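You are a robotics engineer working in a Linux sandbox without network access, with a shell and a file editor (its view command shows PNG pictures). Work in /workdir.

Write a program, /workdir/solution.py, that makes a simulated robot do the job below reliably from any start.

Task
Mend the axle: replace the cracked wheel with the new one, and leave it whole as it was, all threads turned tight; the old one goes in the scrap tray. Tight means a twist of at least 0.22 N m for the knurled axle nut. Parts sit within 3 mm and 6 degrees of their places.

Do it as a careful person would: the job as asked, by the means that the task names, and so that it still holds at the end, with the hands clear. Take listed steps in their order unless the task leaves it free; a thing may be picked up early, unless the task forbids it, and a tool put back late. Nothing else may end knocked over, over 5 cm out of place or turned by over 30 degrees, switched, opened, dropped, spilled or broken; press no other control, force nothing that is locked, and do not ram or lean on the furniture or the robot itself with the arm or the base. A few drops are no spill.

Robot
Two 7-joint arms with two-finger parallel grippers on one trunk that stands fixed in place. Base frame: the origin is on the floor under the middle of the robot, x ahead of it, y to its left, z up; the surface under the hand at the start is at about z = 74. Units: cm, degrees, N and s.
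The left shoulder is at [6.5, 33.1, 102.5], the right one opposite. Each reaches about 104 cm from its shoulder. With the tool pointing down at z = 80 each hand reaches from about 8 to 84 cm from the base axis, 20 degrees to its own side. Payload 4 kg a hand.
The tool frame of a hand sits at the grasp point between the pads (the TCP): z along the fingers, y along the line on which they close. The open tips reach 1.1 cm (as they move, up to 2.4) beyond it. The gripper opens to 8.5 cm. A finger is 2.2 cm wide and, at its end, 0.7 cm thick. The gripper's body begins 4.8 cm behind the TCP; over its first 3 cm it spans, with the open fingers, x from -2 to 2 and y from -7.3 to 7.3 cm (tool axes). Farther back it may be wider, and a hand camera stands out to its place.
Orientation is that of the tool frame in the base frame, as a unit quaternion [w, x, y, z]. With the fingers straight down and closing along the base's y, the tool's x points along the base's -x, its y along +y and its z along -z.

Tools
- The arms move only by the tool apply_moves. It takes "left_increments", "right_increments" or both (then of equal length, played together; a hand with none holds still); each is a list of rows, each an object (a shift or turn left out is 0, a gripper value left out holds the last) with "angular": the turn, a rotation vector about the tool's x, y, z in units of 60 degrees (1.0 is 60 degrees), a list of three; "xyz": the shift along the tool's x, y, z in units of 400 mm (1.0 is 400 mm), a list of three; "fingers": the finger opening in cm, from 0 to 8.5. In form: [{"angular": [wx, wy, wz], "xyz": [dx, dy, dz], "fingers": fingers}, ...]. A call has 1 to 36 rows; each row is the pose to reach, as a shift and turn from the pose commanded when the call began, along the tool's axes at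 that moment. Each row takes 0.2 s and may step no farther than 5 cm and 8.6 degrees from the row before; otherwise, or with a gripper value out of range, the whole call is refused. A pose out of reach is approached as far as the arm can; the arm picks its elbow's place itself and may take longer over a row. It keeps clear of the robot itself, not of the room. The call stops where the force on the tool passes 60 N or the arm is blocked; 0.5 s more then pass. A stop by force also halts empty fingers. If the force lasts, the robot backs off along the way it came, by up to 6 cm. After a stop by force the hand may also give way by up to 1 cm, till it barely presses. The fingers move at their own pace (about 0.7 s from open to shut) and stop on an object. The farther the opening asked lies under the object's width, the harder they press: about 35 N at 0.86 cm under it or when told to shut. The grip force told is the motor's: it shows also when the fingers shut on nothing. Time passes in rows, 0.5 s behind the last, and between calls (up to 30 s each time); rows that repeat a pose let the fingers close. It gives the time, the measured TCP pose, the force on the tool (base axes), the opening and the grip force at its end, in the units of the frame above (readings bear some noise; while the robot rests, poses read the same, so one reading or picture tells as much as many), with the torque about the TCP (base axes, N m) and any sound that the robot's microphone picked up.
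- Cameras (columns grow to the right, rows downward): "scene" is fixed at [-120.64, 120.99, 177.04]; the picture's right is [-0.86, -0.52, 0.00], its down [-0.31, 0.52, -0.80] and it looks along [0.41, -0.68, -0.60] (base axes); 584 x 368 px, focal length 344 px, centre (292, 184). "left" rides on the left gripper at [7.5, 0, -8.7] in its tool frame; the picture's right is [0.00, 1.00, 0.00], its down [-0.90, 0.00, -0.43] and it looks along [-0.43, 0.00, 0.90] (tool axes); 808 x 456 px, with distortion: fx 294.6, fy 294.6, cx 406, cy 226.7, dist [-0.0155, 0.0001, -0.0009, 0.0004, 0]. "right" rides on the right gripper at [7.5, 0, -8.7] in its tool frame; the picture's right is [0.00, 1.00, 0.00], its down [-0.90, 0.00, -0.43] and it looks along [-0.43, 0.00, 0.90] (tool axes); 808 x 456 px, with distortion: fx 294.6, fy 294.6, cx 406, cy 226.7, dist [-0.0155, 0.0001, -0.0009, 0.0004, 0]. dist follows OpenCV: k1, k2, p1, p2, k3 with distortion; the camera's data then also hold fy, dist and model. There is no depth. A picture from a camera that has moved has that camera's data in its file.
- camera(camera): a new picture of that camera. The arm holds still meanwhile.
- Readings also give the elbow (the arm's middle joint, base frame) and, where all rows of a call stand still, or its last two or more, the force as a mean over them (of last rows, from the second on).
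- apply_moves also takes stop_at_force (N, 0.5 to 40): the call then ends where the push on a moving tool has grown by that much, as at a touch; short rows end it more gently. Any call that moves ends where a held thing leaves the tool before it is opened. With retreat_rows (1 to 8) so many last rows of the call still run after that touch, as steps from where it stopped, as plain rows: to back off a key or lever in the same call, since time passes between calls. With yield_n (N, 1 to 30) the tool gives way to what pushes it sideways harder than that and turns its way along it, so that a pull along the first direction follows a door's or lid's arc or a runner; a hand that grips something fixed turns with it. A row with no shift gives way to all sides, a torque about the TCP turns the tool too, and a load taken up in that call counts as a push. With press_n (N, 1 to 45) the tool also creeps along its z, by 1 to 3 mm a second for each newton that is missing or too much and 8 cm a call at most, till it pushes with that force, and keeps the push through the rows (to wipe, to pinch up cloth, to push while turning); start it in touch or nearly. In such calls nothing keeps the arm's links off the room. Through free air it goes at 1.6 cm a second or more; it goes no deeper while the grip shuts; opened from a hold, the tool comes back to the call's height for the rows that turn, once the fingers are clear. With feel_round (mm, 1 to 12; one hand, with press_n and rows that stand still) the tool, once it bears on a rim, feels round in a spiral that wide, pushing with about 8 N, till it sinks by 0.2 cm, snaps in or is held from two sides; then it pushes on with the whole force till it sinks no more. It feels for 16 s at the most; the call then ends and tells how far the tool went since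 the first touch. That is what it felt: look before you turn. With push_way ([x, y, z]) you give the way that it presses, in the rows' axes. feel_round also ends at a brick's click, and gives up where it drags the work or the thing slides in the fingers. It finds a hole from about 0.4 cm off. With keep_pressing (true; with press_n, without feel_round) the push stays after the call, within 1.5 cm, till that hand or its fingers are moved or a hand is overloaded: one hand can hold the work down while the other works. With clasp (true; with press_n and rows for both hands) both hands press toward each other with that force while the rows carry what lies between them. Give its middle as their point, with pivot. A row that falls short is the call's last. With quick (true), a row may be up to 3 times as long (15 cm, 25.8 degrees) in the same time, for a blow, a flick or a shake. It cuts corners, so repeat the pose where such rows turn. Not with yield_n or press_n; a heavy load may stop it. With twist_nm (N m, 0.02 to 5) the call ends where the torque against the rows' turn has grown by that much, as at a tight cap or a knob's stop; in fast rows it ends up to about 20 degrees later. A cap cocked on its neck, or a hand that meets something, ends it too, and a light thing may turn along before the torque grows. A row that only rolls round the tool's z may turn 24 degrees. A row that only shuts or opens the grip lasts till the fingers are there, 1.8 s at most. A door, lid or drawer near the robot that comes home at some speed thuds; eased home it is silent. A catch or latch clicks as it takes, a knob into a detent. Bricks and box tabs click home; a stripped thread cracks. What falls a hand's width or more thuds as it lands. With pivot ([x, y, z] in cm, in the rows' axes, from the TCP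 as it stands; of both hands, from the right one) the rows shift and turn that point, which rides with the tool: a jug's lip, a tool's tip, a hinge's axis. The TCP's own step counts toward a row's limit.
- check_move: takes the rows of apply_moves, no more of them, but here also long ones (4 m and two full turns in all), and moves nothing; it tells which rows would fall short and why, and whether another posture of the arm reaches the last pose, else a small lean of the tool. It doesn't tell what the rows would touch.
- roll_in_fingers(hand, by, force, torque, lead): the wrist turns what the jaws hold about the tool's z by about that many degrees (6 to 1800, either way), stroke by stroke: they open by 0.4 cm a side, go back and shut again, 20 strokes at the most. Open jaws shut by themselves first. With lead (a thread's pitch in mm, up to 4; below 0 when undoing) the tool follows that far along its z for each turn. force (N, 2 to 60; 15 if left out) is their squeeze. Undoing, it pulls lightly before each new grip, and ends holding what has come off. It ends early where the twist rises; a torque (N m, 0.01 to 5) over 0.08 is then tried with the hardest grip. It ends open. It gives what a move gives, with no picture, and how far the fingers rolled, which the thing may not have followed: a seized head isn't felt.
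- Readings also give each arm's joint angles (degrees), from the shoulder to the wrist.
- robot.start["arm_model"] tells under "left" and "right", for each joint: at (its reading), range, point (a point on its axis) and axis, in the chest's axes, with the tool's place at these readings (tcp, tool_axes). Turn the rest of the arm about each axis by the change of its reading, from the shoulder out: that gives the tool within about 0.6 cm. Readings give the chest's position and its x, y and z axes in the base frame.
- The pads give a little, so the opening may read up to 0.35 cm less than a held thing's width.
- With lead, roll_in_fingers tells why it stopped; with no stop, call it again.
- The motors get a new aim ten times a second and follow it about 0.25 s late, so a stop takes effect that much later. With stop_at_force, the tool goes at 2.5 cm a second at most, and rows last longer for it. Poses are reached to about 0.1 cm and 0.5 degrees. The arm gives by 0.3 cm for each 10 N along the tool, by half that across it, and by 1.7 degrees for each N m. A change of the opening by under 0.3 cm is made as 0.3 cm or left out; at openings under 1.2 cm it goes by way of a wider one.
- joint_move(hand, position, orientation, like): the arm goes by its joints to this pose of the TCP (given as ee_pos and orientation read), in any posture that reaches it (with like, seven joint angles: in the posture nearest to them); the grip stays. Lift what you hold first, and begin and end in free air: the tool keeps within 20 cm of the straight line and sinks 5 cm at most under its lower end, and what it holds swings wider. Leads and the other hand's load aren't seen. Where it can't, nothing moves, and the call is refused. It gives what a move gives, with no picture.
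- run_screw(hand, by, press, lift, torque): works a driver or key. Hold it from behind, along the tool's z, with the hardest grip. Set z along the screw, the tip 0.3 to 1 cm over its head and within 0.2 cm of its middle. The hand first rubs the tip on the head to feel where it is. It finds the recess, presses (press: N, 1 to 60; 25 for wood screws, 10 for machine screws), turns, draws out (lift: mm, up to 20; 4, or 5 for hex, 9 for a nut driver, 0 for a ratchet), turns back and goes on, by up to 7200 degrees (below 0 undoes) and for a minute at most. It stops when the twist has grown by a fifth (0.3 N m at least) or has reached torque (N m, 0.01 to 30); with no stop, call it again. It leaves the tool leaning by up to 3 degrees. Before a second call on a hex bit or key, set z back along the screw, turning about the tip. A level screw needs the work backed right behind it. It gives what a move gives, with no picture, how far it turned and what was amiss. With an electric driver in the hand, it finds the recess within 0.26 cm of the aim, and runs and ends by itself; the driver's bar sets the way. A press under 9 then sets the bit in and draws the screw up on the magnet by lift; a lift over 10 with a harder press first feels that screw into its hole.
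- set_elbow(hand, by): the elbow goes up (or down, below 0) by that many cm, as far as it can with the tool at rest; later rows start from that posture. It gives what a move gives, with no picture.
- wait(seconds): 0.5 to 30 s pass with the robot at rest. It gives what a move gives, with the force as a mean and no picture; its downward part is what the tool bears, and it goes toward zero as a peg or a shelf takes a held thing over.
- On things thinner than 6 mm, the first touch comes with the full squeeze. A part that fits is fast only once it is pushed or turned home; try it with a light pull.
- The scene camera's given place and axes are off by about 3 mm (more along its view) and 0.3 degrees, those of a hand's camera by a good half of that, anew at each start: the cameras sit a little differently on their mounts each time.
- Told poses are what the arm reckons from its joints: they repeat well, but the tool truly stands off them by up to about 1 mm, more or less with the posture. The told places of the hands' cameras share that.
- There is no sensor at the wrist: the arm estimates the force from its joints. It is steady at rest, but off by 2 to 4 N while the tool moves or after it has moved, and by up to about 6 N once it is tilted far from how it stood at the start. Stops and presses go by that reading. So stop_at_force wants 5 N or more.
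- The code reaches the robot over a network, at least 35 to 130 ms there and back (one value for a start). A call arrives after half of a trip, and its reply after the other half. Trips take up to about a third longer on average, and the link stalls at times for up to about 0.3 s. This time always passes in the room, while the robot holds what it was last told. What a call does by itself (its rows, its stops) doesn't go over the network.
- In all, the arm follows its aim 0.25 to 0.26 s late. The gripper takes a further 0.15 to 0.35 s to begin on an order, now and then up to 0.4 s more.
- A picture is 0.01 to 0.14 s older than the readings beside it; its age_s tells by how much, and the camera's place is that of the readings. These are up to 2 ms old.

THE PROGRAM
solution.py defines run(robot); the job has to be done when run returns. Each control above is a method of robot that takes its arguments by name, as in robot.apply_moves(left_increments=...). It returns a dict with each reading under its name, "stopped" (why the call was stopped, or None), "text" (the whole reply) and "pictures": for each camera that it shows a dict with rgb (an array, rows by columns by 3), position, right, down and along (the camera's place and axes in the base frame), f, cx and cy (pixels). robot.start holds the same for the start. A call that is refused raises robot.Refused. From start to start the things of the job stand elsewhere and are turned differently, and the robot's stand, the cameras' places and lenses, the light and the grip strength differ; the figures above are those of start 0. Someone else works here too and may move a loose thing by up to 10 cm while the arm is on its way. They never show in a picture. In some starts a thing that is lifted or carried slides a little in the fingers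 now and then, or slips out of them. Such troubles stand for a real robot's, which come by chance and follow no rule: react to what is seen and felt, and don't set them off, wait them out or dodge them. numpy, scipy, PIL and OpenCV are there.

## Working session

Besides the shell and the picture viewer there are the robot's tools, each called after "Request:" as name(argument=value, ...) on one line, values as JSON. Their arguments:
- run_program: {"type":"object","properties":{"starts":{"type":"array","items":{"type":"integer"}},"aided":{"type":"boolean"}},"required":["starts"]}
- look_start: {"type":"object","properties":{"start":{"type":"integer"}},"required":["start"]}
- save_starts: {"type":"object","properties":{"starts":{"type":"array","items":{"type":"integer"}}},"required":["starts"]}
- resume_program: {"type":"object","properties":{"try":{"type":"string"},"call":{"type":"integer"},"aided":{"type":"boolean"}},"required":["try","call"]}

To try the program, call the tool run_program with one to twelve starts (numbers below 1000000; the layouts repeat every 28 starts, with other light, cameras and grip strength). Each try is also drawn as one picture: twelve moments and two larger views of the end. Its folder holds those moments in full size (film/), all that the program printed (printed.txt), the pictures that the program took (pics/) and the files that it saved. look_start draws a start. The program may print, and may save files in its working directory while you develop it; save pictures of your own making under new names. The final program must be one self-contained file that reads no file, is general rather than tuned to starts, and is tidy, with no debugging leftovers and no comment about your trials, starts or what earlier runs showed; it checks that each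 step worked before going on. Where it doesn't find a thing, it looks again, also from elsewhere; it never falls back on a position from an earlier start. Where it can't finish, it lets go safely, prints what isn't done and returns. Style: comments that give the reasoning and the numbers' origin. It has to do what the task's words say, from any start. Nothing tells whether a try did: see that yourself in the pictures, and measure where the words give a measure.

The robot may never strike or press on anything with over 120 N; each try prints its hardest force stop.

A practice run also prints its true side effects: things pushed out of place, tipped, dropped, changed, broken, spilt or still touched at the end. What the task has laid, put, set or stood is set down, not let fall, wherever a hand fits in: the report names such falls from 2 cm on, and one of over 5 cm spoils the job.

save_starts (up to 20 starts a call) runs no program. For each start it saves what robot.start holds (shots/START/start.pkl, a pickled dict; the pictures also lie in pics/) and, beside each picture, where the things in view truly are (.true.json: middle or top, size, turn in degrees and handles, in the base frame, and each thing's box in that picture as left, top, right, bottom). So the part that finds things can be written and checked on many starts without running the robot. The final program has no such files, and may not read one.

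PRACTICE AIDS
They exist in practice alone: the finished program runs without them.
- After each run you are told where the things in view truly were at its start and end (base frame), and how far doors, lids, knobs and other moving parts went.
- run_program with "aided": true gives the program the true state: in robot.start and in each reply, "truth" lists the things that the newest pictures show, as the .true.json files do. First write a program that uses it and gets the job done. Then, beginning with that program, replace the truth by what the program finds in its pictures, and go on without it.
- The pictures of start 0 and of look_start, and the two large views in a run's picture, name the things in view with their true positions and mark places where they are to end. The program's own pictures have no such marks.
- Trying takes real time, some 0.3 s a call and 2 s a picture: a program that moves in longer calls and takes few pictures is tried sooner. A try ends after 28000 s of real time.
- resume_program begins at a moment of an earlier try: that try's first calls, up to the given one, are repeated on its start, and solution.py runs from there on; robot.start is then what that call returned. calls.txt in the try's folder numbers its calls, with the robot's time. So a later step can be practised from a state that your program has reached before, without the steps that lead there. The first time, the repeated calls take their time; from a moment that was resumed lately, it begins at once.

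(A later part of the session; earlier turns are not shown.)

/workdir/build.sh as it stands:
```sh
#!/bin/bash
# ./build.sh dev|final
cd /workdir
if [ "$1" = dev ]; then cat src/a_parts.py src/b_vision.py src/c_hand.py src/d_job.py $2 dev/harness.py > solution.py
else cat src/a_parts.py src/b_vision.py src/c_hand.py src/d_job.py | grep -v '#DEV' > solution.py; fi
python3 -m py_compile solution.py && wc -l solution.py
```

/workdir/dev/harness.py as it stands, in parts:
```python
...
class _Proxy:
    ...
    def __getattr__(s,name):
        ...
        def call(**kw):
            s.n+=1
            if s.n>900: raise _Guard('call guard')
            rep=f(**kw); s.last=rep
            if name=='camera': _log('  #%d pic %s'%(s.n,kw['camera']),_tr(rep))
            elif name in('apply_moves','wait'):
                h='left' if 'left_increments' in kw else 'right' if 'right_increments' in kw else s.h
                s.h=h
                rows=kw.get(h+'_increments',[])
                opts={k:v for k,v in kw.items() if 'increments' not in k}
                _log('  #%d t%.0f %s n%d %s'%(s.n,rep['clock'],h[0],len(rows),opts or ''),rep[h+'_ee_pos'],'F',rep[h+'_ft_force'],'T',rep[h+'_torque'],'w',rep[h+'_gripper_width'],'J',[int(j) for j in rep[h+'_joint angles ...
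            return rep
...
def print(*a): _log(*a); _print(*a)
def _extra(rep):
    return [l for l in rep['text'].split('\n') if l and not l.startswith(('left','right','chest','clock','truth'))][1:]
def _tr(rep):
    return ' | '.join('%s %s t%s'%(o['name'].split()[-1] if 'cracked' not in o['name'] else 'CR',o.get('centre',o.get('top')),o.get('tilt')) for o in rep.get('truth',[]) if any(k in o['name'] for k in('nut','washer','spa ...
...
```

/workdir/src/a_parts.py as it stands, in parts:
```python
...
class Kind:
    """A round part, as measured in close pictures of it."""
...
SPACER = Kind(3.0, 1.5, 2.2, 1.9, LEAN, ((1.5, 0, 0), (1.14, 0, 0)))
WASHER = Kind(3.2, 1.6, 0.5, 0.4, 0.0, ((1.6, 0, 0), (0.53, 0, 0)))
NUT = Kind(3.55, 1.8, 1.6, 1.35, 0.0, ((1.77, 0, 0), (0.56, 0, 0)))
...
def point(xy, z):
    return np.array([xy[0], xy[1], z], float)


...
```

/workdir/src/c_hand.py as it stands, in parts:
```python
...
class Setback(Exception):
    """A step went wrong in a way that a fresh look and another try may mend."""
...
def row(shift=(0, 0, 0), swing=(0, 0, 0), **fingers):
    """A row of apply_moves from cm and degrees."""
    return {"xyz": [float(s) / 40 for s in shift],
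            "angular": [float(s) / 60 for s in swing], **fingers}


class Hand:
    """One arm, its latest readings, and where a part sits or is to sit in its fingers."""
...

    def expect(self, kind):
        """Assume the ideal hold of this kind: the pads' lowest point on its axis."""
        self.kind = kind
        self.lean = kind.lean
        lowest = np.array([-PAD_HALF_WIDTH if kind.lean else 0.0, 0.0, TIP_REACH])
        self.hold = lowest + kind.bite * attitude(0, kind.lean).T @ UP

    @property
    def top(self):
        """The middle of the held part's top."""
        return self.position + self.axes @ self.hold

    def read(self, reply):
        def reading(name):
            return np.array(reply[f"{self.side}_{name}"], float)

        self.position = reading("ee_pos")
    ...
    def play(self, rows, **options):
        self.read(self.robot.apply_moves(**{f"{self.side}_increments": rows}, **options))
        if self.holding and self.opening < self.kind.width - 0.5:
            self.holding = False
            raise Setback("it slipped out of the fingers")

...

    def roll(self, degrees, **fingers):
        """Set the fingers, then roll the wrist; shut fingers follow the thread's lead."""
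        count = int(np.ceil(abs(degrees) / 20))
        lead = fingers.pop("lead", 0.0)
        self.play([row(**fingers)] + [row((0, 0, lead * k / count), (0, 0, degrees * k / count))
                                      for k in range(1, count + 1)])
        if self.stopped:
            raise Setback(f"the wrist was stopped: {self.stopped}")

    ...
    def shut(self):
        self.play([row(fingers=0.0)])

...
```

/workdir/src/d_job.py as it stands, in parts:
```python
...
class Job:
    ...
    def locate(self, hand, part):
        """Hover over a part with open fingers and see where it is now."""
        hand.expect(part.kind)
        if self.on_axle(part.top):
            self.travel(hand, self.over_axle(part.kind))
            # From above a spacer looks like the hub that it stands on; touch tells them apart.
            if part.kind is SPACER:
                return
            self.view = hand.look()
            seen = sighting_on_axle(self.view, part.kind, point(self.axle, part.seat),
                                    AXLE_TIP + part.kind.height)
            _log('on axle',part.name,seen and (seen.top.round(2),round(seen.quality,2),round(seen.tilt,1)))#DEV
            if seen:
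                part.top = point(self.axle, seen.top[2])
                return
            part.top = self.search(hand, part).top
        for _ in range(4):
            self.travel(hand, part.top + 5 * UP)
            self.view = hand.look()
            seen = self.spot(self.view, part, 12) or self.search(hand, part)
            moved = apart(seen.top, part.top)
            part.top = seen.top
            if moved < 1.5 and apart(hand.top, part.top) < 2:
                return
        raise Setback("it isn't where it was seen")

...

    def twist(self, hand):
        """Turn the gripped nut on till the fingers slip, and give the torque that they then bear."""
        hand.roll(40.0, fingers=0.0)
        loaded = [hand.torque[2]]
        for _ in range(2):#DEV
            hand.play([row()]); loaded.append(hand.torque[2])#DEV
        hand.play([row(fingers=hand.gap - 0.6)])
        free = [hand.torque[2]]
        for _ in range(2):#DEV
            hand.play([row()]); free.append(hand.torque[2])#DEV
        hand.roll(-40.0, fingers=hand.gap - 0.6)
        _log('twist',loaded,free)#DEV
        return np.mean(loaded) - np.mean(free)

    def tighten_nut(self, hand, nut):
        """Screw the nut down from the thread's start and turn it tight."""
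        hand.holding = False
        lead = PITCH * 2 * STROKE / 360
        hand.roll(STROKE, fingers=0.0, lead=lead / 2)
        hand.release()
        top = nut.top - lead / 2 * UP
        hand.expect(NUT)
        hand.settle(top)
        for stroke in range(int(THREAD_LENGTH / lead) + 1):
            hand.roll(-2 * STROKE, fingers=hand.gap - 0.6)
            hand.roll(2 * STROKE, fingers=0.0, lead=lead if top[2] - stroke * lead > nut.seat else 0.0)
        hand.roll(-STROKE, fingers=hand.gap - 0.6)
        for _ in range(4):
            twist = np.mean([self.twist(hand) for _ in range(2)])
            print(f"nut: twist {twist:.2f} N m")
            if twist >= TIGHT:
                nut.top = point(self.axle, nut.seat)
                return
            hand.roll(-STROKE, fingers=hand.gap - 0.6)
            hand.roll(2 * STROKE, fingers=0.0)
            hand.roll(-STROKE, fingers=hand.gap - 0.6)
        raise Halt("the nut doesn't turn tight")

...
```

```bash
cd /workdir; for r in 007 008 009; do echo == $r; sed -n '/^def run/,$p' runs/${r}_start0/solution.py; done; grep -h "^turn\|>>\|roll" runs/009_start0/printed.txt | cut -c1-250 | tail -40
```

```text
== 007
def run(robot):
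    b=Bot(robot)
    ax=np.array([60,17,0.])
    h='left'
    b.go(h,ax+[0,0,102],ori(0,0,0),fingers=5.0); b.pic(h)
    b.go(h,ax+[0,0,95.9],ori(0,0,0),step=2)
    b.go(h,ax+[0,0,95.9],ori(0,0,0),step=2)
    b.grip(h,2.5)
    for k in range(8): turn(b,h,-3)
    turn(b,h,-306)
    for k in range(7):
        b.grip(h,4.6)
        turn(b,h,330,lead=0,step=23)
        b.grip(h,2.9)
        if k<5: turn(b,h,-330,twist_nm=0.3)
        else:
            for j in range(6): turn(b,h,-55,twist_nm=0.3)
    p,R=b.pose(h)
    b.go(h,p+[0,0,2],R,step=.2,stop_at_force=10); tr(b.last,['nut']); head(b.last)
== 008
def run(robot):
    b=Bot(robot)
    h='left'
    b.pic(h)
    p,R=b.pose(h)
    b.go(h,[60.1,17.0,96.3],R,step=.2,stop_at_force=6); tr(b.last,['nut']); head(b.last)
    turn(b,h,60,lead=0)
    for k in range(12):
        turn(b,h,220,twist_nm=0.2); head(b.last)
        if b.last['stopped']: break
        b.grip(h,4.6)
        turn(b,h,-220,lead=0,step=23)
        b.grip(h,2.5)
    for k in range(10):
        b.last=robot.wait(seconds=1.5); b.show(h,'wait')
        turn(b,h,3)
== 009
def run(robot):
    b=Bot(robot)
    h='left'
    b.pic(h)
    for k in range(12):
        b.grip(h,4.6)
        turn(b,h,-120,lead=0,step=23)
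        b.grip(h,2.5)
        turn(b,h,120,step=8,twist_nm=0.4)
        if b.last['stopped']: break
    turn(b,h,-15)
    for k in range(24):
        turn(b,h,3); head(b.last)
turn 3 [59.95, 17.01, 95.96] F [0.0, 0.9, 1.0] T [-0.18, -0.1, 0.17] w 3.57 j7 -29.1 t 296.4 None [([60.0, 17.0, 94.4], -50.0, 0)]
    >> ["left joints allow a turn about the tool's z of: [270.0, -150.0]"]
turn 3 [59.96, 17.02, 95.96] F [0.7, 1.3, 0.5] T [-0.33, -0.01, 0.51] w 3.57 j7 -26.2 t 297.3 None [([60.0, 17.0, 94.4], -51.0, 0)]
    >> ["left joints allow a turn about the tool's z of: [260.0, -150.0]"]
turn 3 [59.95, 17.01, 95.95] F [-0.1, 1.3, 0.4] T [-0.31, -0.04, 0.35] w 3.57 j7 -23.3 t 298.1 None [([60.0, 17.0, 94.4], -51.0, 0)]
    >> ["left joints allow a turn about the tool's z of: [260.0, -160.0]"]
turn 3 [59.93, 17.0, 95.95] F [-1.0, 0.7, 0.9] T [-0.24, -0.07, 0.39] w 3.6 j7 -20.5 t 299.7 None [([60.0, 17.0, 94.4], -51.0, 0)]
    >> ["left joints allow a turn about the tool's z of: [260.0, -160.0]"]
turn 3 [60.0, 17.07, 95.95] F [1.3, 0.4, 0.2] T [-0.2, -0.05, 0.16] w 3.57 j7 -17.4 t 300.5 None [([60.0, 17.0, 94.4], -51.0, 0)]
    >> ["left joints allow a turn about the tool's z of: [250.0, -160.0]"]
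turn 3 [60.01, 17.08, 95.95] F [1.5, 0.1, 0.5] T [-0.31, 0.1, 0.25] w 3.57 j7 -14.8 t 301.3 None [([60.0, 17.0, 94.4], -51.0, 0)]
    >> ["left joints allow a turn about the tool's z of: [250.0, -170.0]"]
turn 3 [60.01, 17.08, 95.96] F [3.2, 1.0, 0.4] T [-0.18, 0.08, 0.28] w 3.57 j7 -12.1 t 302.1 None [([60.0, 17.0, 94.4], -51.0, 0)]
    >> ["left joints allow a turn about the tool's z of: [250.0, -170.0]"]
turn 3 [59.97, 17.06, 95.96] F [0.5, 0.5, 0.5] T [-0.08, 0.16, 0.39] w 3.51 j7 -9.7 t 302.9 None [([60.0, 17.0, 94.4], -51.0, 0)]
    >> ["left joints allow a turn about the tool's z of: [250.0, -170.0]"]
turn 3 [60.01, 17.08, 95.97] F [1.7, 0.5, 0.3] T [-0.13, -0.06, 0.45] w 3.57 j7 -6.5 t 303.7 None [([60.0, 17.0, 94.4], -51.0, 0)]
    >> ["left joints allow a turn about the tool's z of: [240.0, -180.0]"]
turn 3 [59.98, 17.07, 95.97] F [1.0, 0.5, 0.0] T [-0.13, 0.08, 0.42] w 3.57 j7 -3.6 t 304.5 None [([60.0, 17.0, 94.4], -51.0, 0)]
    >> ["left joints allow a turn about the tool's z of: [240.0, -180.0]"]
turn 3 [60.0, 17.07, 95.97] F [1.8, 0.5, -0.5] T [-0.23, 0.18, 0.38] w 3.6 j7 -0.8 t 305.3 None [([60.0, 17.0, 94.4], -51.0, 0)]
    >> ["left joints allow a turn about the tool's z of: [240.0, -180.0]"]
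turn 3 [60.01, 17.07, 95.97] F [1.4, 0.5, -0.4] T [-0.18, 0.12, 0.39] w 3.6 j7 1.9 t 306.1 None [([60.0, 17.0, 94.4], -51.0, 0)]
    >> ["left joints allow a turn about the tool's z of: [230.0, -180.0]"]
turn 3 [60.02, 17.07, 95.97] F [0.8, 0.6, -0.1] T [-0.11, 0.01, 0.15] w 3.57 j7 4.6 t 306.9 None [([60.0, 17.0, 94.4], -51.0, 0)]
    >> ["left joints allow a turn about the tool's z of: [230.0, -190.0]"]
turn 3 [59.97, 17.06, 95.97] F [0.4, 1.0, -0.3] T [-0.22, 0.03, 0.23] w 3.57 j7 7.5 t 307.8 None [([60.0, 17.0, 94.4], -51.0, 0)]
    >> ["left joints allow a turn about the tool's z of: [230.0, -190.0]"]
turn 3 [59.96, 17.06, 95.98] F [1.2, 1.1, 0.0] T [-0.06, 0.15, 0.25] w 3.51 j7 10.0 t 308.6 None [([60.0, 17.0, 94.4], -51.0, 0)]
    >> ["left joints allow a turn about the tool's z of: [220.0, -190.0]"]
turn 3 [59.99, 17.07, 95.98] F [1.2, 0.1, -0.5] T [-0.16, 0.03, 0.35] w 3.51 j7 13.1 t 309.4 None [([60.0, 17.0, 94.4], -51.0, 0)]
    >> ["left joints allow a turn about the tool's z of: [220.0, -200.0]"]
turn 3 [59.98, 17.07, 95.98] F [1.2, 0.2, -0.4] T [-0.05, 0.01, 0.43] w 3.57 j7 15.6 t 310.2 None [([60.0, 17.0, 94.4], -51.0, 0)]
    >> ["left joints allow a turn about the tool's z of: [220.0, -200.0]"]
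turn 3 [59.98, 17.06, 95.96] F [0.7, 0.5, 0.2] T [-0.13, 0.03, 0.34] w 3.6 j7 18.7 t 311.0 None [([60.0, 17.0, 94.4], -51.0, 0)]
    >> ["left joints allow a turn about the tool's z of: [220.0, -200.0]"]
turn 3 [59.98, 17.07, 95.96] F [0.9, 1.2, -0.3] T [-0.21, 0.04, 0.28] w 3.6 j7 21.3 t 311.8 None [([60.0, 17.0, 94.4], -51.0, 0)]
    >> ["left joints allow a turn about the tool's z of: [210.0, -210.0]"]
turn 3 [59.99, 17.07, 95.95] F [0.9, 0.5, -0.5] T [-0.14, 0.06, 0.21] w 3.6 j7 24.1 t 312.6 None [([60.0, 17.0, 94.4], -51.0, 0)]
    >> ["left joints allow a turn about the tool's z of: [210.0, -210.0]"]
```

```bash
cd /workdir; grep -h "^turn\|>>" runs/008_start0/printed.txt | cut -c1-250 | tail -30; sed -n '225,240p' runs/013_start0/calls.txt
```

```text
turn 220 [60.06, 17.13, 96.78] F [-3.2, 5.1, -0.9] T [-0.09, 0.01, 0.01] w 3.51 j7 82.7 t 140.5 None [([60.0, 17.0, 95.2], 108.0, 0)]
    >> ["left joints allow a turn about the tool's z of: [100.0, -290.0]"]
turn -220 [60.05, 16.94, 96.77] F [1.2, -0.3, 0.4] T [-0.11, -0.08, 0.04] w 4.56 j7 -78.7 t 146.2 None [([60.0, 17.0, 95.2], 107.0, 0)]
turn 220 [60.09, 17.2, 96.68] F [-2.6, 4.7, -1.1] T [-0.04, -0.13, 0.05] w 3.57 j7 82.6 t 151.2 None [([60.0, 17.0, 95.2], -113.0, 0)]
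    >> ["left joints allow a turn about the tool's z of: [100.0, -290.0]"]
turn -220 [60.03, 16.87, 96.71] F [1.1, 0.5, 0.6] T [-0.21, 0.2, -0.08] w 4.56 j7 -77.9 t 156.7 None [([60.0, 17.0, 95.1], -114.0, 0)]
turn 220 [60.15, 17.24, 96.6] F [-0.8, 3.6, 1.0] T [-0.19, -0.2, 0.16] w 3.6 j7 82.7 t 161.4 None [([60.0, 17.0, 95.1], 26.0, 0)]
    >> ["left joints allow a turn about the tool's z of: [100.0, -310.0]"]
turn -220 [60.0, 16.97, 96.62] F [1.5, 1.2, 1.4] T [-0.19, 0.28, 0.04] w 4.59 j7 -78.9 t 166.1 None [([60.0, 17.0, 95.1], 26.0, 0)]
turn 220 [60.1, 17.2, 96.5] F [-1.8, 5.1, 0.6] T [-0.04, 0.06, 0.16] w 3.57 j7 82.8 t 170.8 None [([60.0, 17.0, 95.0], 167.0, 0)]
    >> ["left joints allow a turn about the tool's z of: [100.0, -310.0]"]
turn -220 [60.01, 16.98, 96.53] F [0.6, 1.1, 0.2] T [-0.2, -0.06, 0.17] w 4.56 j7 -77.4 t 176.8 None [([60.0, 17.0, 95.0], 166.0, 0)]
turn 220 [60.09, 17.17, 96.43] F [-3.0, 4.2, 0.0] T [-0.11, -0.22, -0.01] w 3.51 j7 82.2 t 181.5 None [([60.0, 17.0, 94.9], -53.0, 0)]
    >> ["left joints allow a turn about the tool's z of: [100.0, -310.0]"]
turn -220 [60.0, 16.96, 96.49] F [0.8, 0.5, 0.0] T [0.01, 0.04, 0.08] w 4.65 j7 -78.5 t 187.2 None [([60.0, 17.0, 94.9], -53.0, 0)]
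turn 220 [60.12, 17.21, 96.34] F [-1.5, 4.9, -0.2] T [-0.02, 0.04, 0.01] w 3.57 j7 82.4 t 192.2 None [([60.0, 17.0, 94.8], 86.0, 0)]
    >> ["left joints allow a turn about the tool's z of: [100.0, -310.0]"]
turn -220 [59.99, 16.92, 96.37] F [0.5, 0.4, 1.2] T [-0.07, 0.04, -0.02] w 4.65 j7 -77.5 t 197.9 None [([60.0, 17.0, 94.8], 86.0, 0)]
turn 220 [59.92, 17.15, 96.28] F [-0.5, 1.0, 1.5] T [-0.24, 0.19, 0.02] w 3.57 j7 3.0 t 202.9 stopped in row 7 (left hand): the torque grew by the amount asked; the commanded pose is now the measured one [([60.0, 17.0, 94.7], -34.0, 0)]
    >> ["left joints allow a turn about the tool's z of: [200.0, -220.0]", 'stopped in row 7 (left hand): the torque grew by the amount asked; the commanded pose is now the measured one']
turn 3 [59.93, 17.15, 96.28] F [0.1, 0.7, 1.8] T [-0.14, 0.2, -0.14] w 3.57 j7 5.3 t 205.8 None [([60.0, 17.0, 94.7], -37.0, 0)]
turn 3 [59.93, 17.16, 96.28] F [0.6, 1.2, 1.4] T [-0.11, 0.0, 0.03] w 3.57 j7 8.1 t 208.7 None [([60.0, 17.0, 94.7], -40.0, 0)]
turn 3 [59.93, 17.16, 96.27] F [1.5, 1.2, 1.2] T [-0.09, -0.09, -0.22] w 3.57 j7 10.8 t 211.6 None [([60.0, 17.0, 94.7], -43.0, 0)]
turn 3 [59.94, 17.17, 96.27] F [1.1, 0.2, 1.4] T [-0.23, -0.11, 0.06] w 3.57 j7 13.4 t 214.5 None [([60.0, 17.0, 94.7], -46.0, 0)]
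turn 3 [59.94, 17.17, 96.27] F [0.9, 0.0, 1.3] T [0.03, 0.01, -0.11] w 3.57 j7 16.2 t 217.4 None [([60.0, 17.0, 94.7], -49.0, 0)]
turn 3 [59.94, 17.18, 96.27] F [1.4, 0.0, 1.2] T [-0.1, 0.04, 0.03] w 3.57 j7 19.0 t 220.3 None [([60.0, 17.0, 94.7], -52.0, 0)]
turn 3 [59.95, 17.18, 96.27] F [1.4, 0.2, 1.1] T [0.0, 0.27, -0.06] w 3.57 j7 21.8 t 223.2 None [([60.0, 17.0, 94.7], -55.0, 0)]
turn 3 [59.95, 17.19, 96.26] F [1.7, 0.2, 0.7] T [-0.12, -0.01, 0.11] w 3.57 j7 24.4 t 226.1 None [([60.0, 17.0, 94.7], -58.0, 0)]
turn 3 [59.96, 17.19, 96.26] F [3.0, 1.3, 1.5] T [-0.03, 0.29, 0.02] w 3.57 j7 27.1 t 229.0 None [([60.0, 17.0, 94.7], -61.0, 0)]
turn 3 [59.96, 17.19, 96.26] F [4.0, 1.2, 1.5] T [-0.07, 0.13, 0.05] w 3.57 j7 29.7 t 231.9 None [([60.0, 17.0, 94.7], -64.0, 0)]
225 518.6 s apply_moves
226 523.5 s apply_moves
227 527.8 s apply_moves
228 532.3 s apply_moves
229 536.4 s apply_moves
230 541.3 s apply_moves
231 545.6 s apply_moves
232 549.5 s apply_moves
233 553.7 s apply_moves
234 557.9 s apply_moves
235 562.2 s apply_moves
236 564.7 s apply_moves
237 566.5 s apply_moves
238 567.4 s apply_moves
239 568.2 s apply_moves
240 569.4 s apply_moves
```

```bash
cd /workdir; cat > dev/x_tw.py <<'EOF'

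def run(robot):
    h=Hand(robot,'left'); h.expect(NUT)
    def yaw(): return [o['yaw'] for o in robot.last.get('truth',[]) if 'nut' in o['name']]
    def nudges(n,a,rows=1,**kw):
        T=[]
        for k in range(n):
            h.play([row(swing=(0,0,a*(i+1)/rows)) for i in range(rows)],**kw); T.append(float(h.torque[2]))
            if h.stopped: T.append('S')
        v=[t for t in T if t!='S']
        print('z %.2f w %.2f a %d rows %d %s mean %.2f'%(h.position[2],h.opening,a,rows,kw,np.mean(v)),T,yaw())
    for dz in (0,0.4):
        if dz: h.play([row((0,0,dz))]*2)
        h.shut(); nudges(12,3); nudges(4,10,5)
        h.play([row(fingers=4.6)]); nudges(6,3); h.roll(-94,fingers=4.6)
        h.shut(); nudges(3,24,12,twist_nm=0.25)
        h.play([row(fingers=4.6)]); h.roll(-40,fingers=4.6)
    r=robot.roll_in_fingers(hand='left',by=90,force=30,torque=0.3,lead=1.5); print(_extra(r),r['text'][:600],yaw())
EOF
./build.sh dev dev/x_tw.py
```

```text
943 solution.py
```

Request:
resume_program(try="013_start0", call=236, aided=true)

```text
start 0: the program ran to its end; ended at 647 s after 64 calls; force stops 0; side effects: none; picture: runs/014_start0/film.png
truly, at the start (base frame, cm): wheel middle [60.0, 17.0, 77.8], turned -90.0 degrees; wheel middle [50.6, 36.4, 76.2], turned 62.0 degrees; wheel middle [60.0, 17.0, 91.0], turned -90.0 degrees; brass axle washer middle [60.0, 17.0, 93.4], turned -90.0 degrees; knurled axle nut middle [60.0, 17.0, 94.5], turned -90.0 degrees; cracked wheel middle [60.0, 17.0, 84.4], turned -90.0 degrees; scrap tray top [81.0, -13.6, 74.4], turned -117.0 degrees
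truly, at the end (base frame, cm): wheel middle [60.0, 17.0, 77.8], turned -90.0 degrees; axle spacer middle [60.0, 17.0, 81.1], turned -90.0 degrees; wheel middle [60.0, 17.0, 84.4], turned 30.0 degrees; wheel middle [60.0, 17.1, 90.9], turned -91.0 degrees; brass axle washer middle [60.0, 17.1, 93.4], turned -91.0 degrees; knurled axle nut middle [60.0, 17.0, 94.4], turned -162.0 degrees; cracked wheel middle [81.1, -13.6, 76.6], turned -118.0 degrees; axle leaflet middle [80.6, 28.1, 87.3], turned -88.0 degrees; scrap tray middle [81.0, -13.6, 75.4], turned -117.0 degrees
z 96.33 w 3.60 a 3 rows 1 {} mean 0.33 [0.28, 0.39, 0.41, 0.41, 0.27, 0.05, 0.13, 0.38, 0.55, 0.42, 0.36, 0.32] [-163.0]
z 96.33 w 3.60 a 10 rows 5 {} mean 0.32 [0.22, 0.34, 0.4, 0.33] [-163.0]
z 96.39 w 4.59 a 3 rows 1 {} mean 0.02 [0.06, -0.01, -0.06, 0.16, 0.01, -0.06] [-163.0]
z 96.34 w 3.57 a 24 rows 12 {'twist_nm': 0.25} mean -0.00 [-0.05, 'S', 0.01, 'S', 0.03, 'S'] [-162.0]
z 95.91 w 3.57 a 3 rows 1 {} mean 0.31 [0.52, 0.21, 0.31, 0.2, 0.42, 0.44, 0.5, 0.36, 0.38, 0.22, -0.06, 0.25] [-163.0]
z 95.92 w 3.57 a 10 rows 5 {} mean 0.26 [0.35, 0.12, 0.4, 0.16] [-163.0]
z 95.95 w 4.56 a 3 rows 1 {} mean -0.05 [-0.02, -0.08, -0.1, -0.03, -0.1, 0.06] [-163.0]
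z 95.95 w 3.60 a 24 rows 12 {'twist_nm': 0.25} mean -0.12 [-0.09, 'S', -0.11, 'S', -0.15, 'S'] [-162.0]
['strokes: 2', 'stopped: the twist at the wrist rose to the torque asked for'] clock: 646.6
left_ee_pos: [59.99, 17.07, 95.98]
left_orientation: [-0.001, 0.905, 0.425, 0.0]
left_ft_force: [1.0, 1.0, 0.9]
left_mean force: [0.94, 0.97, 0.97]
left_torque: [-0.29, 0.0, -0.02]
left_gripper_width: 5.37
left_grip_force: 0.1
left_joint angles: [48.3, 55.3, 78.5, 69.2, -53.6, 92.8, -32.1]
left_elbow: [29.99, 7.6, 125.9]
right_ee_pos: [28.02, -49.91, 114.96]
right_orientation: [0.0, 0.94, -0.34, 0.001]
right_ft_force: [0.9, 1.4, -0.1]
right_mean force: [0.9, 1.42, -0.14]
right_torque: [-0.22, 0.03, -0.03]
right_gripper_width: 5.64
right_grip_force: 0.0
right_joint angles: [-53.9,  [-162.0]
calls 64 real 56
```

```bash
cd /workdir; python3 - <<'EOF'
a=open('src/a_parts.py').read()
a=a.replace("WASHER = Kind(3.2, 1.6, 0.5, 0.4,","WASHER = Kind(3.2, 1.6, 0.5, 0.47,")
open('src/a_parts.py','w').write(a)
c=open('src/c_hand.py').read()
old=c[c.index("    def roll(self"):c.index("    @property\n    def gap")]
new='''    def roll(self, degrees, fingers, lead=0.0):
        """Set the fingers, then roll the wrist and advance by lead."""
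        # Faster than 65 degrees a second, the whole arm swings to help the wrist.
        count = int(np.ceil(abs(degrees) / 13))
        self.play([row(fingers=fingers)]
                  + [row((0, 0, lead * k / count), (0, 0, degrees * k / count))
                     for k in range(1, count + 1)])
        if self.stopped:
            raise Setback(f"the wrist was stopped: {self.stopped}")

'''
c=c.replace(old,new)
open('src/c_hand.py','w').write(c)
d=open('src/d_job.py').read()
old=d[d.index("    def twist(self"):d.index("    def tighten_nut")]
new='''    def twist(self, hand):
        """The torque that the nut bears while the hardest grip slips round it."""
        # One reading is off by 0.1 N m, and after a fast turn the pads have already relaxed.
        # So many short nudges are averaged, less the same nudges with open fingers.
        means = []
        for fingers in (0.0, hand.gap):
            hand.play([row(fingers=fingers)])
            torques = []
            for _ in range(7):
                hand.play([row(swing=(0, 0, 3))])
                torques.append(hand.torque[2])
            means.append(np.mean(torques[1:]))
        hand.roll(-42.0, hand.gap)
        return float(means[0] - means[1])

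'''
d=d.replace(old,new)
d=d.replace("twist = np.mean([self.twist(hand) for _ in range(2)])","twist = self.twist(hand)")
d=d.replace("""                part.top = point(self.axle, seen.top[2])
                return
""","""                # A part that is about at its seat is on it.
                part.top = point(self.axle, seen.top[2] if seen.top[2] > part.seat + 0.3 else part.seat)
                return
""")
open('src/d_job.py','w').write(d)
h=open('dev/harness.py').read()
h=h.replace("'w',rep[h+'_gripper_width'],","'w',rep[h+'_gripper_width'],'g',rep[h+'_grip_force'],")
h=h.replace("'STOP '+rep['stopped'] if rep['stopped'] else '',*_extra(rep))","'STOP '+rep['stopped'] if rep['stopped'] else '',*_extra(rep),'@@',_tr(rep))")
h=h.replace("startswith(('left','right','chest','clock','truth'))][1:]","startswith(('left','right','chest','clock','truth','stopped in'))]")
open('dev/harness.py','w').write(h)
EOF
cat > dev/brief.sh <<'EOF'
#!/bin/bash
# brief log: everything but plain moves
for d in "$@"; do echo "=== $d"; grep -v '^  #' $d/log.txt | cut -c1-${W:-170}; grep '^  #' $d/log.txt | grep -v ' pic ' | sed 's/@@.*//' | grep -E 'STOP|\] +[a-z]' | grep -v 'as much as was asked' | cut -c1-330; done
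EOF
chmod +x dev/brief.sh; ./build.sh dev
```

```text
928 solution.py
```

Request:
run_program(starts=[24,4,9,18], aided=true)

```text
start 24: the program ran to its end; ended at 345 s after 125 calls; force stops 0; side effects: none; picture: runs/015_start24/film.png
truly, at the start (base frame, cm): wheel middle [70.0, 27.0, 77.8], turned -90.0 degrees; wheel middle [60.3, 45.3, 76.2], turned 117.0 degrees; wheel middle [70.0, 27.0, 91.0], turned -90.0 degrees; brass axle washer middle [70.0, 27.0, 93.4], turned -90.0 degrees; knurled axle nut middle [70.0, 27.0, 94.5], turned -90.0 degrees; cracked wheel middle [70.0, 27.0, 84.4], turned -90.0 degrees; scrap tray top [91.1, -0.8, 74.4], turned -99.0 degrees
truly, at the end (base frame, cm): wheel middle [70.0, 27.0, 77.8], turned -90.0 degrees; axle spacer middle [70.0, 27.0, 81.1], turned -90.0 degrees; wheel middle [60.3, 45.3, 76.2], turned 117.0 degrees; axle spacer middle [35.4, -2.4, 75.1], turned -28.0 degrees; wheel middle [63.1, 8.9, 76.2], turned -107.0 degrees; cracked wheel middle [91.5, -0.5, 76.6], turned -111.0 degrees; scrap tray top [91.1, -0.8, 74.4], turned -99.0 degrees; scrap tray middle [91.1, -0.8, 75.4], turned -99.0 degrees
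top wheel: it slipped out of the fingers
upper spacer: it slipped out of the fingers
Not done: the right arm fell short: out of reach
Traceback (most recent call last):
  File "solution.py", line 924, in run
    try: _run(p)
         ~~~~^^^
  File "solution.py", line 890, in run
    job.rest(hand)
    ~~~~~~~~^^^^^^
  File "solution.py", line 495, in rest
    hand.rise()
    ~~~~~~~~~^^
  File "solution.py", line 408, in rise
    self.go(point(self.position, CRUISE))
    ~~~~~~~^^^^^^^^^^^^^^^^^^^^^^^^^^^^^^
  File "solution.py", line 400, in go
    raise Setback(f"the {self.side} arm fell short: {self.stopped or 'out of reach'}")
<run_path>.Setback: the right arm fell short: out of reach

calls 125 real 161

start 4: the program ran to its end; ended at 591 s after 249 calls; force stops 0; side effects: none; picture: runs/015_start4/film.png
truly, at the start (base frame, cm): wheel middle [60.0, 7.0, 77.8], turned -90.0 degrees; wheel middle [47.9, 26.7, 76.2], turned 66.0 degrees; wheel middle [60.0, 7.0, 91.0], turned -90.0 degrees; brass axle washer middle [60.0, 7.0, 93.4], turned -90.0 degrees; knurled axle nut middle [60.0, 7.0, 94.5], turned -90.0 degrees; cracked wheel middle [60.0, 7.0, 84.4], turned -90.0 degrees; scrap tray top [65.3, -27.3, 74.4], turned -115.0 degrees; scrap tray middle [65.3, -27.3, 75.4], turned -115.0 degrees
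truly, at the end (base frame, cm): wheel middle [60.0, 7.0, 77.8], turned -90.0 degrees; wheel middle [60.0, 7.0, 84.4], turned 32.0 degrees; wheel middle [60.0, 7.0, 90.9], turned -89.0 degrees; brass axle washer middle [60.1, 7.0, 93.4], turned -91.0 degrees; knurled axle nut middle [60.0, 7.0, 94.4], turned -164.0 degrees; cracked wheel middle [65.3, -27.3, 76.6], turned -117.0 degrees; scrap tray top [65.3, -27.3, 74.4], turned -115.0 degrees
upper spacer: it slipped out of the fingers
nut: twist 0.39 N m
The axle is mended.
calls 249 real 281

start 9: the program ran to its end; ended at 411 s after 166 calls; force stops 5, the hardest at 82 N; side effects: none; picture: runs/015_start9/film.png
truly, at the start (base frame, cm): wheel middle [60.0, -13.0, 77.8], turned -90.0 degrees; wheel middle [63.6, 9.3, 76.2], turned 158.0 degrees; wheel middle [60.0, -13.0, 91.0], turned -90.0 degrees; brass axle washer middle [60.0, -13.0, 93.4], turned -90.0 degrees; knurled axle nut middle [60.0, -13.0, 94.5], turned -90.0 degrees; cracked wheel middle [60.0, -13.0, 84.4], turned -90.0 degrees; scrap tray top [67.2, -38.8, 74.4], turned -120.0 degrees
truly, at the end (base frame, cm): wheel middle [60.0, -13.0, 77.8], turned -90.0 degrees; wheel middle [60.0, -13.1, 84.4], turned 146.0 degrees; axle spacer middle [56.0, -3.7, 75.1], turned -28.0 degrees; wheel middle [42.0, 1.9, 76.2], turned -60.0 degrees; brass axle washer middle [40.0, -12.9, 74.2], turned -71.0 degrees; knurled axle nut middle [47.9, -28.9, 74.8], turned -94.0 degrees; cracked wheel middle [67.5, -38.8, 76.6], turned -115.0 degrees; scrap tray top [67.2, -38.8, 74.4], turned -120.0 degrees
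upper spacer: it slipped out of the fingers
upper spacer: the right arm fell short: stopped in row 8 (right hand): the force on the tool passed its limit at 62 N (the readings are from after the stop); the commanded pose is now the measured one
upper spacer: the right arm fell short: stopped in row 8 (right hand): the force on the tool passed its limit at 69 N (the readings are from after the stop); the commanded pose is now the measured one
upper spacer: the right arm fell short: stopped in row 8 (right hand): the force on the tool passed its limit at 82 N (the readings are from after the stop); the commanded pose is now the measured one
upper spacer: the right arm fell short: stopped in row 8 (right hand): the force on the tool passed its limit at 74 N (the readings are from after the stop); the commanded pose is now the measured one
upper spacer: the right arm fell short: stopped in row 8 (right hand): the force on the tool passed its limit at 67 N (the readings are from after the stop); the commanded pose is now the measured one
Not done: the upper spacer couldn't be put in its place
calls 166 real 190

start 18: the program ran to its end; ended at 620 s after 258 calls; force stops 0; side effects: none; picture: runs/015_start18/film.png
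truly, at the start (base frame, cm): wheel middle [65.0, -8.0, 77.8], turned -90.0 degrees; wheel middle [55.8, 9.8, 76.2], turned 33.0 degrees; wheel middle [65.0, -8.0, 91.0], turned -90.0 degrees; brass axle washer middle [65.0, -8.0, 93.4], turned -90.0 degrees; knurled axle nut middle [65.0, -8.0, 94.5], turned -90.0 degrees; cracked wheel middle [65.0, -8.0, 84.4], turned -90.0 degrees; scrap tray top [66.8, -28.7, 74.4], turned -104.0 degrees
truly, at the end (base frame, cm): wheel middle [65.0, -8.0, 77.8], turned -90.0 degrees; wheel middle [65.0, -8.0, 84.4], turned 21.0 degrees; wheel middle [65.0, -8.0, 90.9], turned -93.0 degrees; knurled axle nut middle [65.0, -8.0, 94.4], turned -156.0 degrees; cracked wheel middle [67.0, -28.5, 76.6], turned -109.0 degrees; scrap tray top [66.8, -28.7, 74.4], turned -104.0 degrees
top wheel: it slipped out of the fingers
nut: twist 0.26 N m
The axle is mended.
calls 258 real 285
```

```bash
cd /workdir; for s in 24 4 9 18; do echo "=== $s"; grep -B4 -A5 'slipped out' runs/015_start$s/log.txt | sed -E 's/ T \[[^]]*\]//; s/ J \[[^]]*\]//; s/\| (tray|CR|nut|washer) [^|]*//g' | cut -c1-420; done
```

```text
=== 24
  #76 t237 l n1  [69.49, 26.93, 94.45] F [1.0, 0.3, 1.2] w 3.92 g 44.0  @@ wheel [70.0, 27.0, 77.8] t0 | wheel [60.3, 45.3, 76.2] t0 | wheel [70.0, 27.0, 91.0] t0 
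  #77 t240 l n16 {'stop_at_force': 15.0} [69.51, 26.88, 102.42] F [0.0, 0.1, -2.0] w 3.92 g 44.4  @@ wheel [70.0, 27.0, 77.8] t0 | wheel [60.3, 45.3, 76.2] t0 | wheel [70.0, 27.0, 99.0] t0 
  #78 t243 l n8  [62.41, 8.1, 102.37] F [-1.0, 0.8, -1.8] w 3.92 g 44.2  @@ wheel [70.0, 27.0, 77.8] t0 | wheel [60.3, 45.3, 76.2] t0 | wheel [62.9, 8.0, 98.9] t0 
  #79 t245 l n8  [62.51, 8.16, 82.14] F [-0.2, 0.1, 0.7] w 2.76 g 1.6 STOP stopped in row 8 (left hand): the held thing left the tool; the commanded pose is now the measured one @@ wheel [70.0, 27.0, 77.8] t0 | wheel [60.3, 45.3, 76.2] t0 | wheel [63.1, 8.9, 76.2] t0 
top wheel: it slipped out of the fingers
  #80 t247 l n1  [62.48, 8.16, 82.13] F [-0.1, 0.2, 0.8] w 5.6 g 0.0  @@ wheel [70.0, 27.0, 77.8] t0 | wheel [60.3, 45.3, 76.2] t0 | wheel [63.1, 8.9, 76.2] t0 
  #81 t249 l n8  [62.53, 8.14, 102.43] F [-0.6, 1.2, 0.3] w 5.6 g 0.1  @@ wheel [70.0, 27.0, 77.8] t0 | wheel [60.3, 45.3, 76.2] t0 | wheel [63.1, 8.9, 76.2] t0 
  #82 t251 l n7  [62.54, 8.18, 84.66] F [-0.3, 0.9, 1.4] w 5.6 g 0.1  @@ wheel [70.0, 27.0, 77.8] t0 | wheel [60.3, 45.3, 76.2] t0 | wheel [63.1, 8.9, 76.2] t0 
  #83 pic left wheel [70.0, 27.0, 77.8] t0 | wheel [60.3, 45.3, 76.2] t0 | wheel [63.1, 8.9, 76.2] t0 
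spot top wheel [([63.09, 8.88, 78.43], 0.99, 0.1)]
--
  #90 t268 l n21 {'stop_at_force': 15.0} [69.45, 26.88, 99.66] F [1.0, -0.9, -0.1] w 2.97 g 44.9  @@ wheel [70.0, 27.0, 77.8] t0 | wheel [60.3, 45.3, 76.2] t0 | wheel [63.1, 8.9, 76.2] t0 
  #91 t270 l n2  [69.51, 26.85, 102.37] F [-0.9, 0.2, -0.1] w 2.97 g 44.4  @@ wheel [70.0, 27.0, 77.8] t0 | wheel [60.3, 45.3, 76.2] t0 | wheel [63.1, 8.9, 76.2] t0 
  #92 t272 l n12  [46.47, 1.18, 102.41] F [0.1, 1.2, -1.0] w 2.97 g 44.6  @@ wheel [70.0, 27.0, 77.8] t0 | wheel [60.3, 45.3, 76.2] t0 | wheel [63.1, 8.9, 76.2] t0 
  #93 t275 l n9  [46.54, 1.22, 81.64] F [0.1, -0.1, 1.6] w 0.0 g 36.1 STOP stopped in row 8 (left hand): the held thing left the tool; the commanded pose is now the measured one heard: thud @@ wheel [70.0, 27.0, 77.8] t0 | wheel [60.3, 45.3, 76.2] t0 | wheel [63.1, 8.9, 76.2] t0 
upper spacer: it slipped out of the fingers
  #94 t276 l n1  [46.56, 1.22, 81.66] F [0.2, 0.0, 1.5] w 4.58 g 0.0  @@ wheel [70.0, 27.0, 77.8] t0 | wheel [60.3, 45.3, 76.2] t0 | wheel [63.1, 8.9, 76.2] t0 
  #95 t279 l n8  [46.45, 1.22, 102.52] F [0.6, -0.2, -0.6] w 4.58 g 0.1  @@ wheel [70.0, 27.0, 77.8] t0 | wheel [60.3, 45.3, 76.2] t0 | wheel [63.1, 8.9, 76.2] t0 
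  #96 t281 l n8  [46.63, 1.24, 81.76] F [-0.6, 0.3, 0.3] w 4.58 g 0.1  @@ wheel [70.0, 27.0, 77.8] t0 | wheel [60.3, 45.3, 76.2] t0 | wheel [63.1, 8.9, 76.2] t0 
  #97 pic left wheel [70.0, 27.0, 77.8] t0 | wheel [60.3, 45.3, 76.2] t0 | spacer [35.4, -2.4, 75.1] t180 | wheel [63.1, 8.9, 76.2] t0 
spot upper spacer []
=== 4
  #92 t259 l n21 {'stop_at_force': 15.0} [59.43, 7.21, 99.57] F [1.2, 0.0, -3.5] w 2.96 g 40.8  @@ wheel [60.0, 7.0, 77.8] t0 | wheel [47.9, 26.7, 76.2] t0 | wheel [48.0, -9.0, 76.2] t0 
  #93 t260 l n2  [59.41, 7.19, 102.43] F [1.8, 1.6, -2.3] w 2.96 g 41.0  @@ wheel [60.0, 7.0, 77.8] t0 | wheel [47.9, 26.7, 76.2] t0 | wheel [48.0, -9.0, 76.2] t0 
  #94 t262 l n10  [34.51, -3.76, 102.41] F [1.9, 1.7, -2.5] w 2.96 g 41.3  @@ wheel [60.0, 7.0, 77.8] t0 | wheel [47.9, 26.7, 76.2] t0 | wheel [48.0, -9.0, 76.2] t0 
  #95 t265 l n9  [34.54, -3.63, 87.04] F [0.8, 0.6, -1.9] w 0.0 g 30.8 STOP stopped in row 6 (left hand): the held thing left the tool; the commanded pose is now the measured one heard: thud @@ wheel [60.0, 7.0, 77.8] t0 | wheel [47.9, 26.7, 76.2] t0 | wheel [48.0, -9.0, 76.2] t0 
upper spacer: it slipped out of the fingers
  #96 t266 l n1  [34.53, -3.63, 87.03] F [0.8, 0.6, -2.0] w 4.62 g 0.0  @@ wheel [60.0, 7.0, 77.8] t0 | wheel [47.9, 26.7, 76.2] t0 | wheel [48.0, -9.0, 76.2] t0 
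  #97 t268 l n6  [34.54, -3.7, 102.44] F [1.4, 0.6, -3.7] w 4.62 g 0.0  @@ wheel [60.0, 7.0, 77.8] t0 | wheel [47.9, 26.7, 76.2] t0 | wheel [48.0, -9.0, 76.2] t0 
  #98 t271 l n8  [34.52, -3.57, 81.79] F [2.0, 1.2, 0.8] w 4.62 g 0.1  @@ wheel [60.0, 7.0, 77.8] t0 | wheel [47.9, 26.7, 76.2] t0 | wheel [48.0, -9.0, 76.2] t0 
  #99 pic left wheel [60.0, 7.0, 77.8] t0 | spacer [60.0, 7.0, 81.1] t0 | wheel [47.9, 26.7, 76.2] t0 | spacer [35.1, -3.4, 75.1] t0 | wheel [48.0, -9.0, 76.2] t0 
spot upper spacer [([35.09, -3.38, 76.19], 0.91, 0.0)]
=== 9
  #146 t373 r n2  [49.4, 13.66, 76.76] F [0.1, -2.0, -0.8] w 4.6 g 0.1  @@ wheel [60.0, -13.0, 77.8] t0 | wheel [60.0, -13.0, 84.4] t0 | spacer [50.0, 14.0, 75.1] t0 | wheel [42.0, 1.9, 76.2] t0 
  #147 t375 r n1  [49.39, 13.7, 76.84] F [-0.7, -0.9, -1.0] w 3.0 g 35.5  @@ wheel [60.0, -13.0, 77.8] t0 | wheel [60.0, -13.0, 84.4] t0 | spacer [50.0, 13.9, 75.1] t0 | wheel [42.0, 1.9, 76.2] t0 
  #148 t377 r n9  [49.45, 13.76, 102.44] F [-0.3, -0.8, -2.6] w 3.0 g 35.9  @@ wheel [60.0, -13.0, 77.8] t0 | wheel [60.0, -13.0, 84.4] t0 | spacer [50.1, 14.0, 100.7] t0 | wheel [42.0, 1.9, 76.2] t0 
  #149 t379 r n10  [57.86, -8.82, 102.29] F [-0.1, 0.4, -2.2] w 0.0 g 28.8 STOP stopped in row 8 (right hand): the held thing left the tool; the commanded pose is now the measured one heard: thud @@ wheel [60.0, -13.0, 77.8] t0 | wheel [60.0, -13.0, 84.4] t0 | spacer [56.0, -3.7, 75.1] t0 | wheel [42.0, 1.9, 76.2] t0 
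upper spacer: it slipped out of the fingers
  #150 t381 r n1  [57.88, -8.79, 102.34] F [-0.3, -1.5, -0.7] w 4.56 g 0.1  @@ wheel [60.0, -13.0, 77.8] t0 | wheel [60.0, -13.0, 84.4] t0 | spacer [56.0, -3.7, 75.1] t0 | wheel [42.0, 1.9, 76.2] t0 
  #151 t383 r n8  [57.94, -8.55, 86.09] F [-1.4, 0.3, 0.9] w 5.04 g 0.1 STOP stopped in row 8 (right hand): the force on the tool passed its limit at 62 N (the readings are from after the stop); the commanded pose is now the measured one stops so far: 1, the hardest at 62 N @@ wheel [60.0, -13.0, 77.8] t0 | wheel [60.0, -13.0, 84.4] t0 | spacer [56.0, -3.7, 75.1] t0 | wheel [42.0, 1.9, 76.2] t0 
upper spacer: the right arm fell short: stopped in row 8 (right hand): the force on the tool passed its limit at 62 N (the readings are from after the stop); the commanded pose is now the measured one
  #152 t384 r n1  [58.05, -8.6, 86.19] F [-0.9, -2.3, 3.7] w 4.88 g 0.7  stops so far: 1, the hardest at 62 N @@ wheel [60.0, -13.0, 77.8] t0 | wheel [60.0, -13.0, 84.4] t2 | spacer [56.0, -3.7, 75.1] t0 | wheel [42.0, 1.9, 76.2] t0 
  #153 t386 r n7  [58.03, -8.68, 102.34] F [-1.3, -1.0, -2.5] w 4.6 g 0.1  stops so far: 1, the hardest at 62 N @@ wheel [60.0, -13.0, 77.8] t0 | wheel [60.0, -13.1, 84.4] t0 | spacer [56.0, -3.7, 75.1] t0 | wheel [42.0, 1.9, 76.2] t0 
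=== 18
  #78 t233 r n16 {'stop_at_force': 8.0} [64.37, -7.98, 94.4] F [-0.2, -1.4, 0.3] w 5.57 g 0.0  @@ wheel [65.0, -8.0, 77.8] t0 | wheel [55.8, 9.8, 76.2] t0 | wheel [65.0, -8.0, 91.0] t0 
  #79 t234 r n2  [64.4, -8.0, 94.45] F [-0.2, -1.4, 0.3] w 5.57 g 0.0  @@ wheel [65.0, -8.0, 77.8] t0 | wheel [55.8, 9.8, 76.2] t0 | wheel [65.0, -8.0, 91.0] t0 
  #80 t236 r n1  [64.45, -7.99, 94.46] F [-0.7, -1.8, 0.6] w 4.0 g 33.6  @@ wheel [65.0, -8.0, 77.8] t0 | wheel [55.8, 9.8, 76.2] t0 | wheel [65.0, -8.0, 91.0] t0 
  #81 t238 r n16 {'stop_at_force': 15.0} [64.46, -7.98, 98.84] F [-0.6, -2.7, -0.9] w 0.0 g 26.9 STOP stopped in row 9 (right hand): the held thing left the tool; the commanded pose is now the measured one @@ wheel [65.0, -8.0, 77.8] t0 | wheel [55.8, 9.8, 76.2] t0 | wheel [65.0, -8.0, 91.0] t0 
top wheel: it slipped out of the fingers
  #82 t240 r n1  [64.47, -7.99, 98.85] F [-0.4, -2.3, 1.0] w 5.59 g 0.0  @@ wheel [65.0, -8.0, 77.8] t0 | wheel [55.8, 9.8, 76.2] t0 | wheel [65.0, -8.0, 91.0] t0 
  #83 t241 r n3  [64.48, -7.99, 102.42] F [-2.5, -1.5, -0.5] w 5.59 g 0.1  @@ wheel [65.0, -8.0, 77.8] t0 | wheel [55.8, 9.8, 76.2] t0 | wheel [65.0, -8.0, 91.0] t0 
  #84 pic right wheel [65.0, -8.0, 77.8] t0 | wheel [55.8, 9.8, 76.2] t0 | wheel [65.0, -8.0, 91.0] t0 
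on axle top wheel (array([64.98, -8.03, 93.18]), 1.0, 0.3)
  #85 t245 r n16 {'stop_at_force': 8.0} [64.4, -8.02, 94.37] F [-1.5, -1.4, -0.4] w 5.59 g 0.0  @@ wheel [65.0, -8.0, 77.8] t0 | wheel [55.8, 9.8, 76.2] t0 | wheel [65.0, -8.0, 91.0] t0 
```

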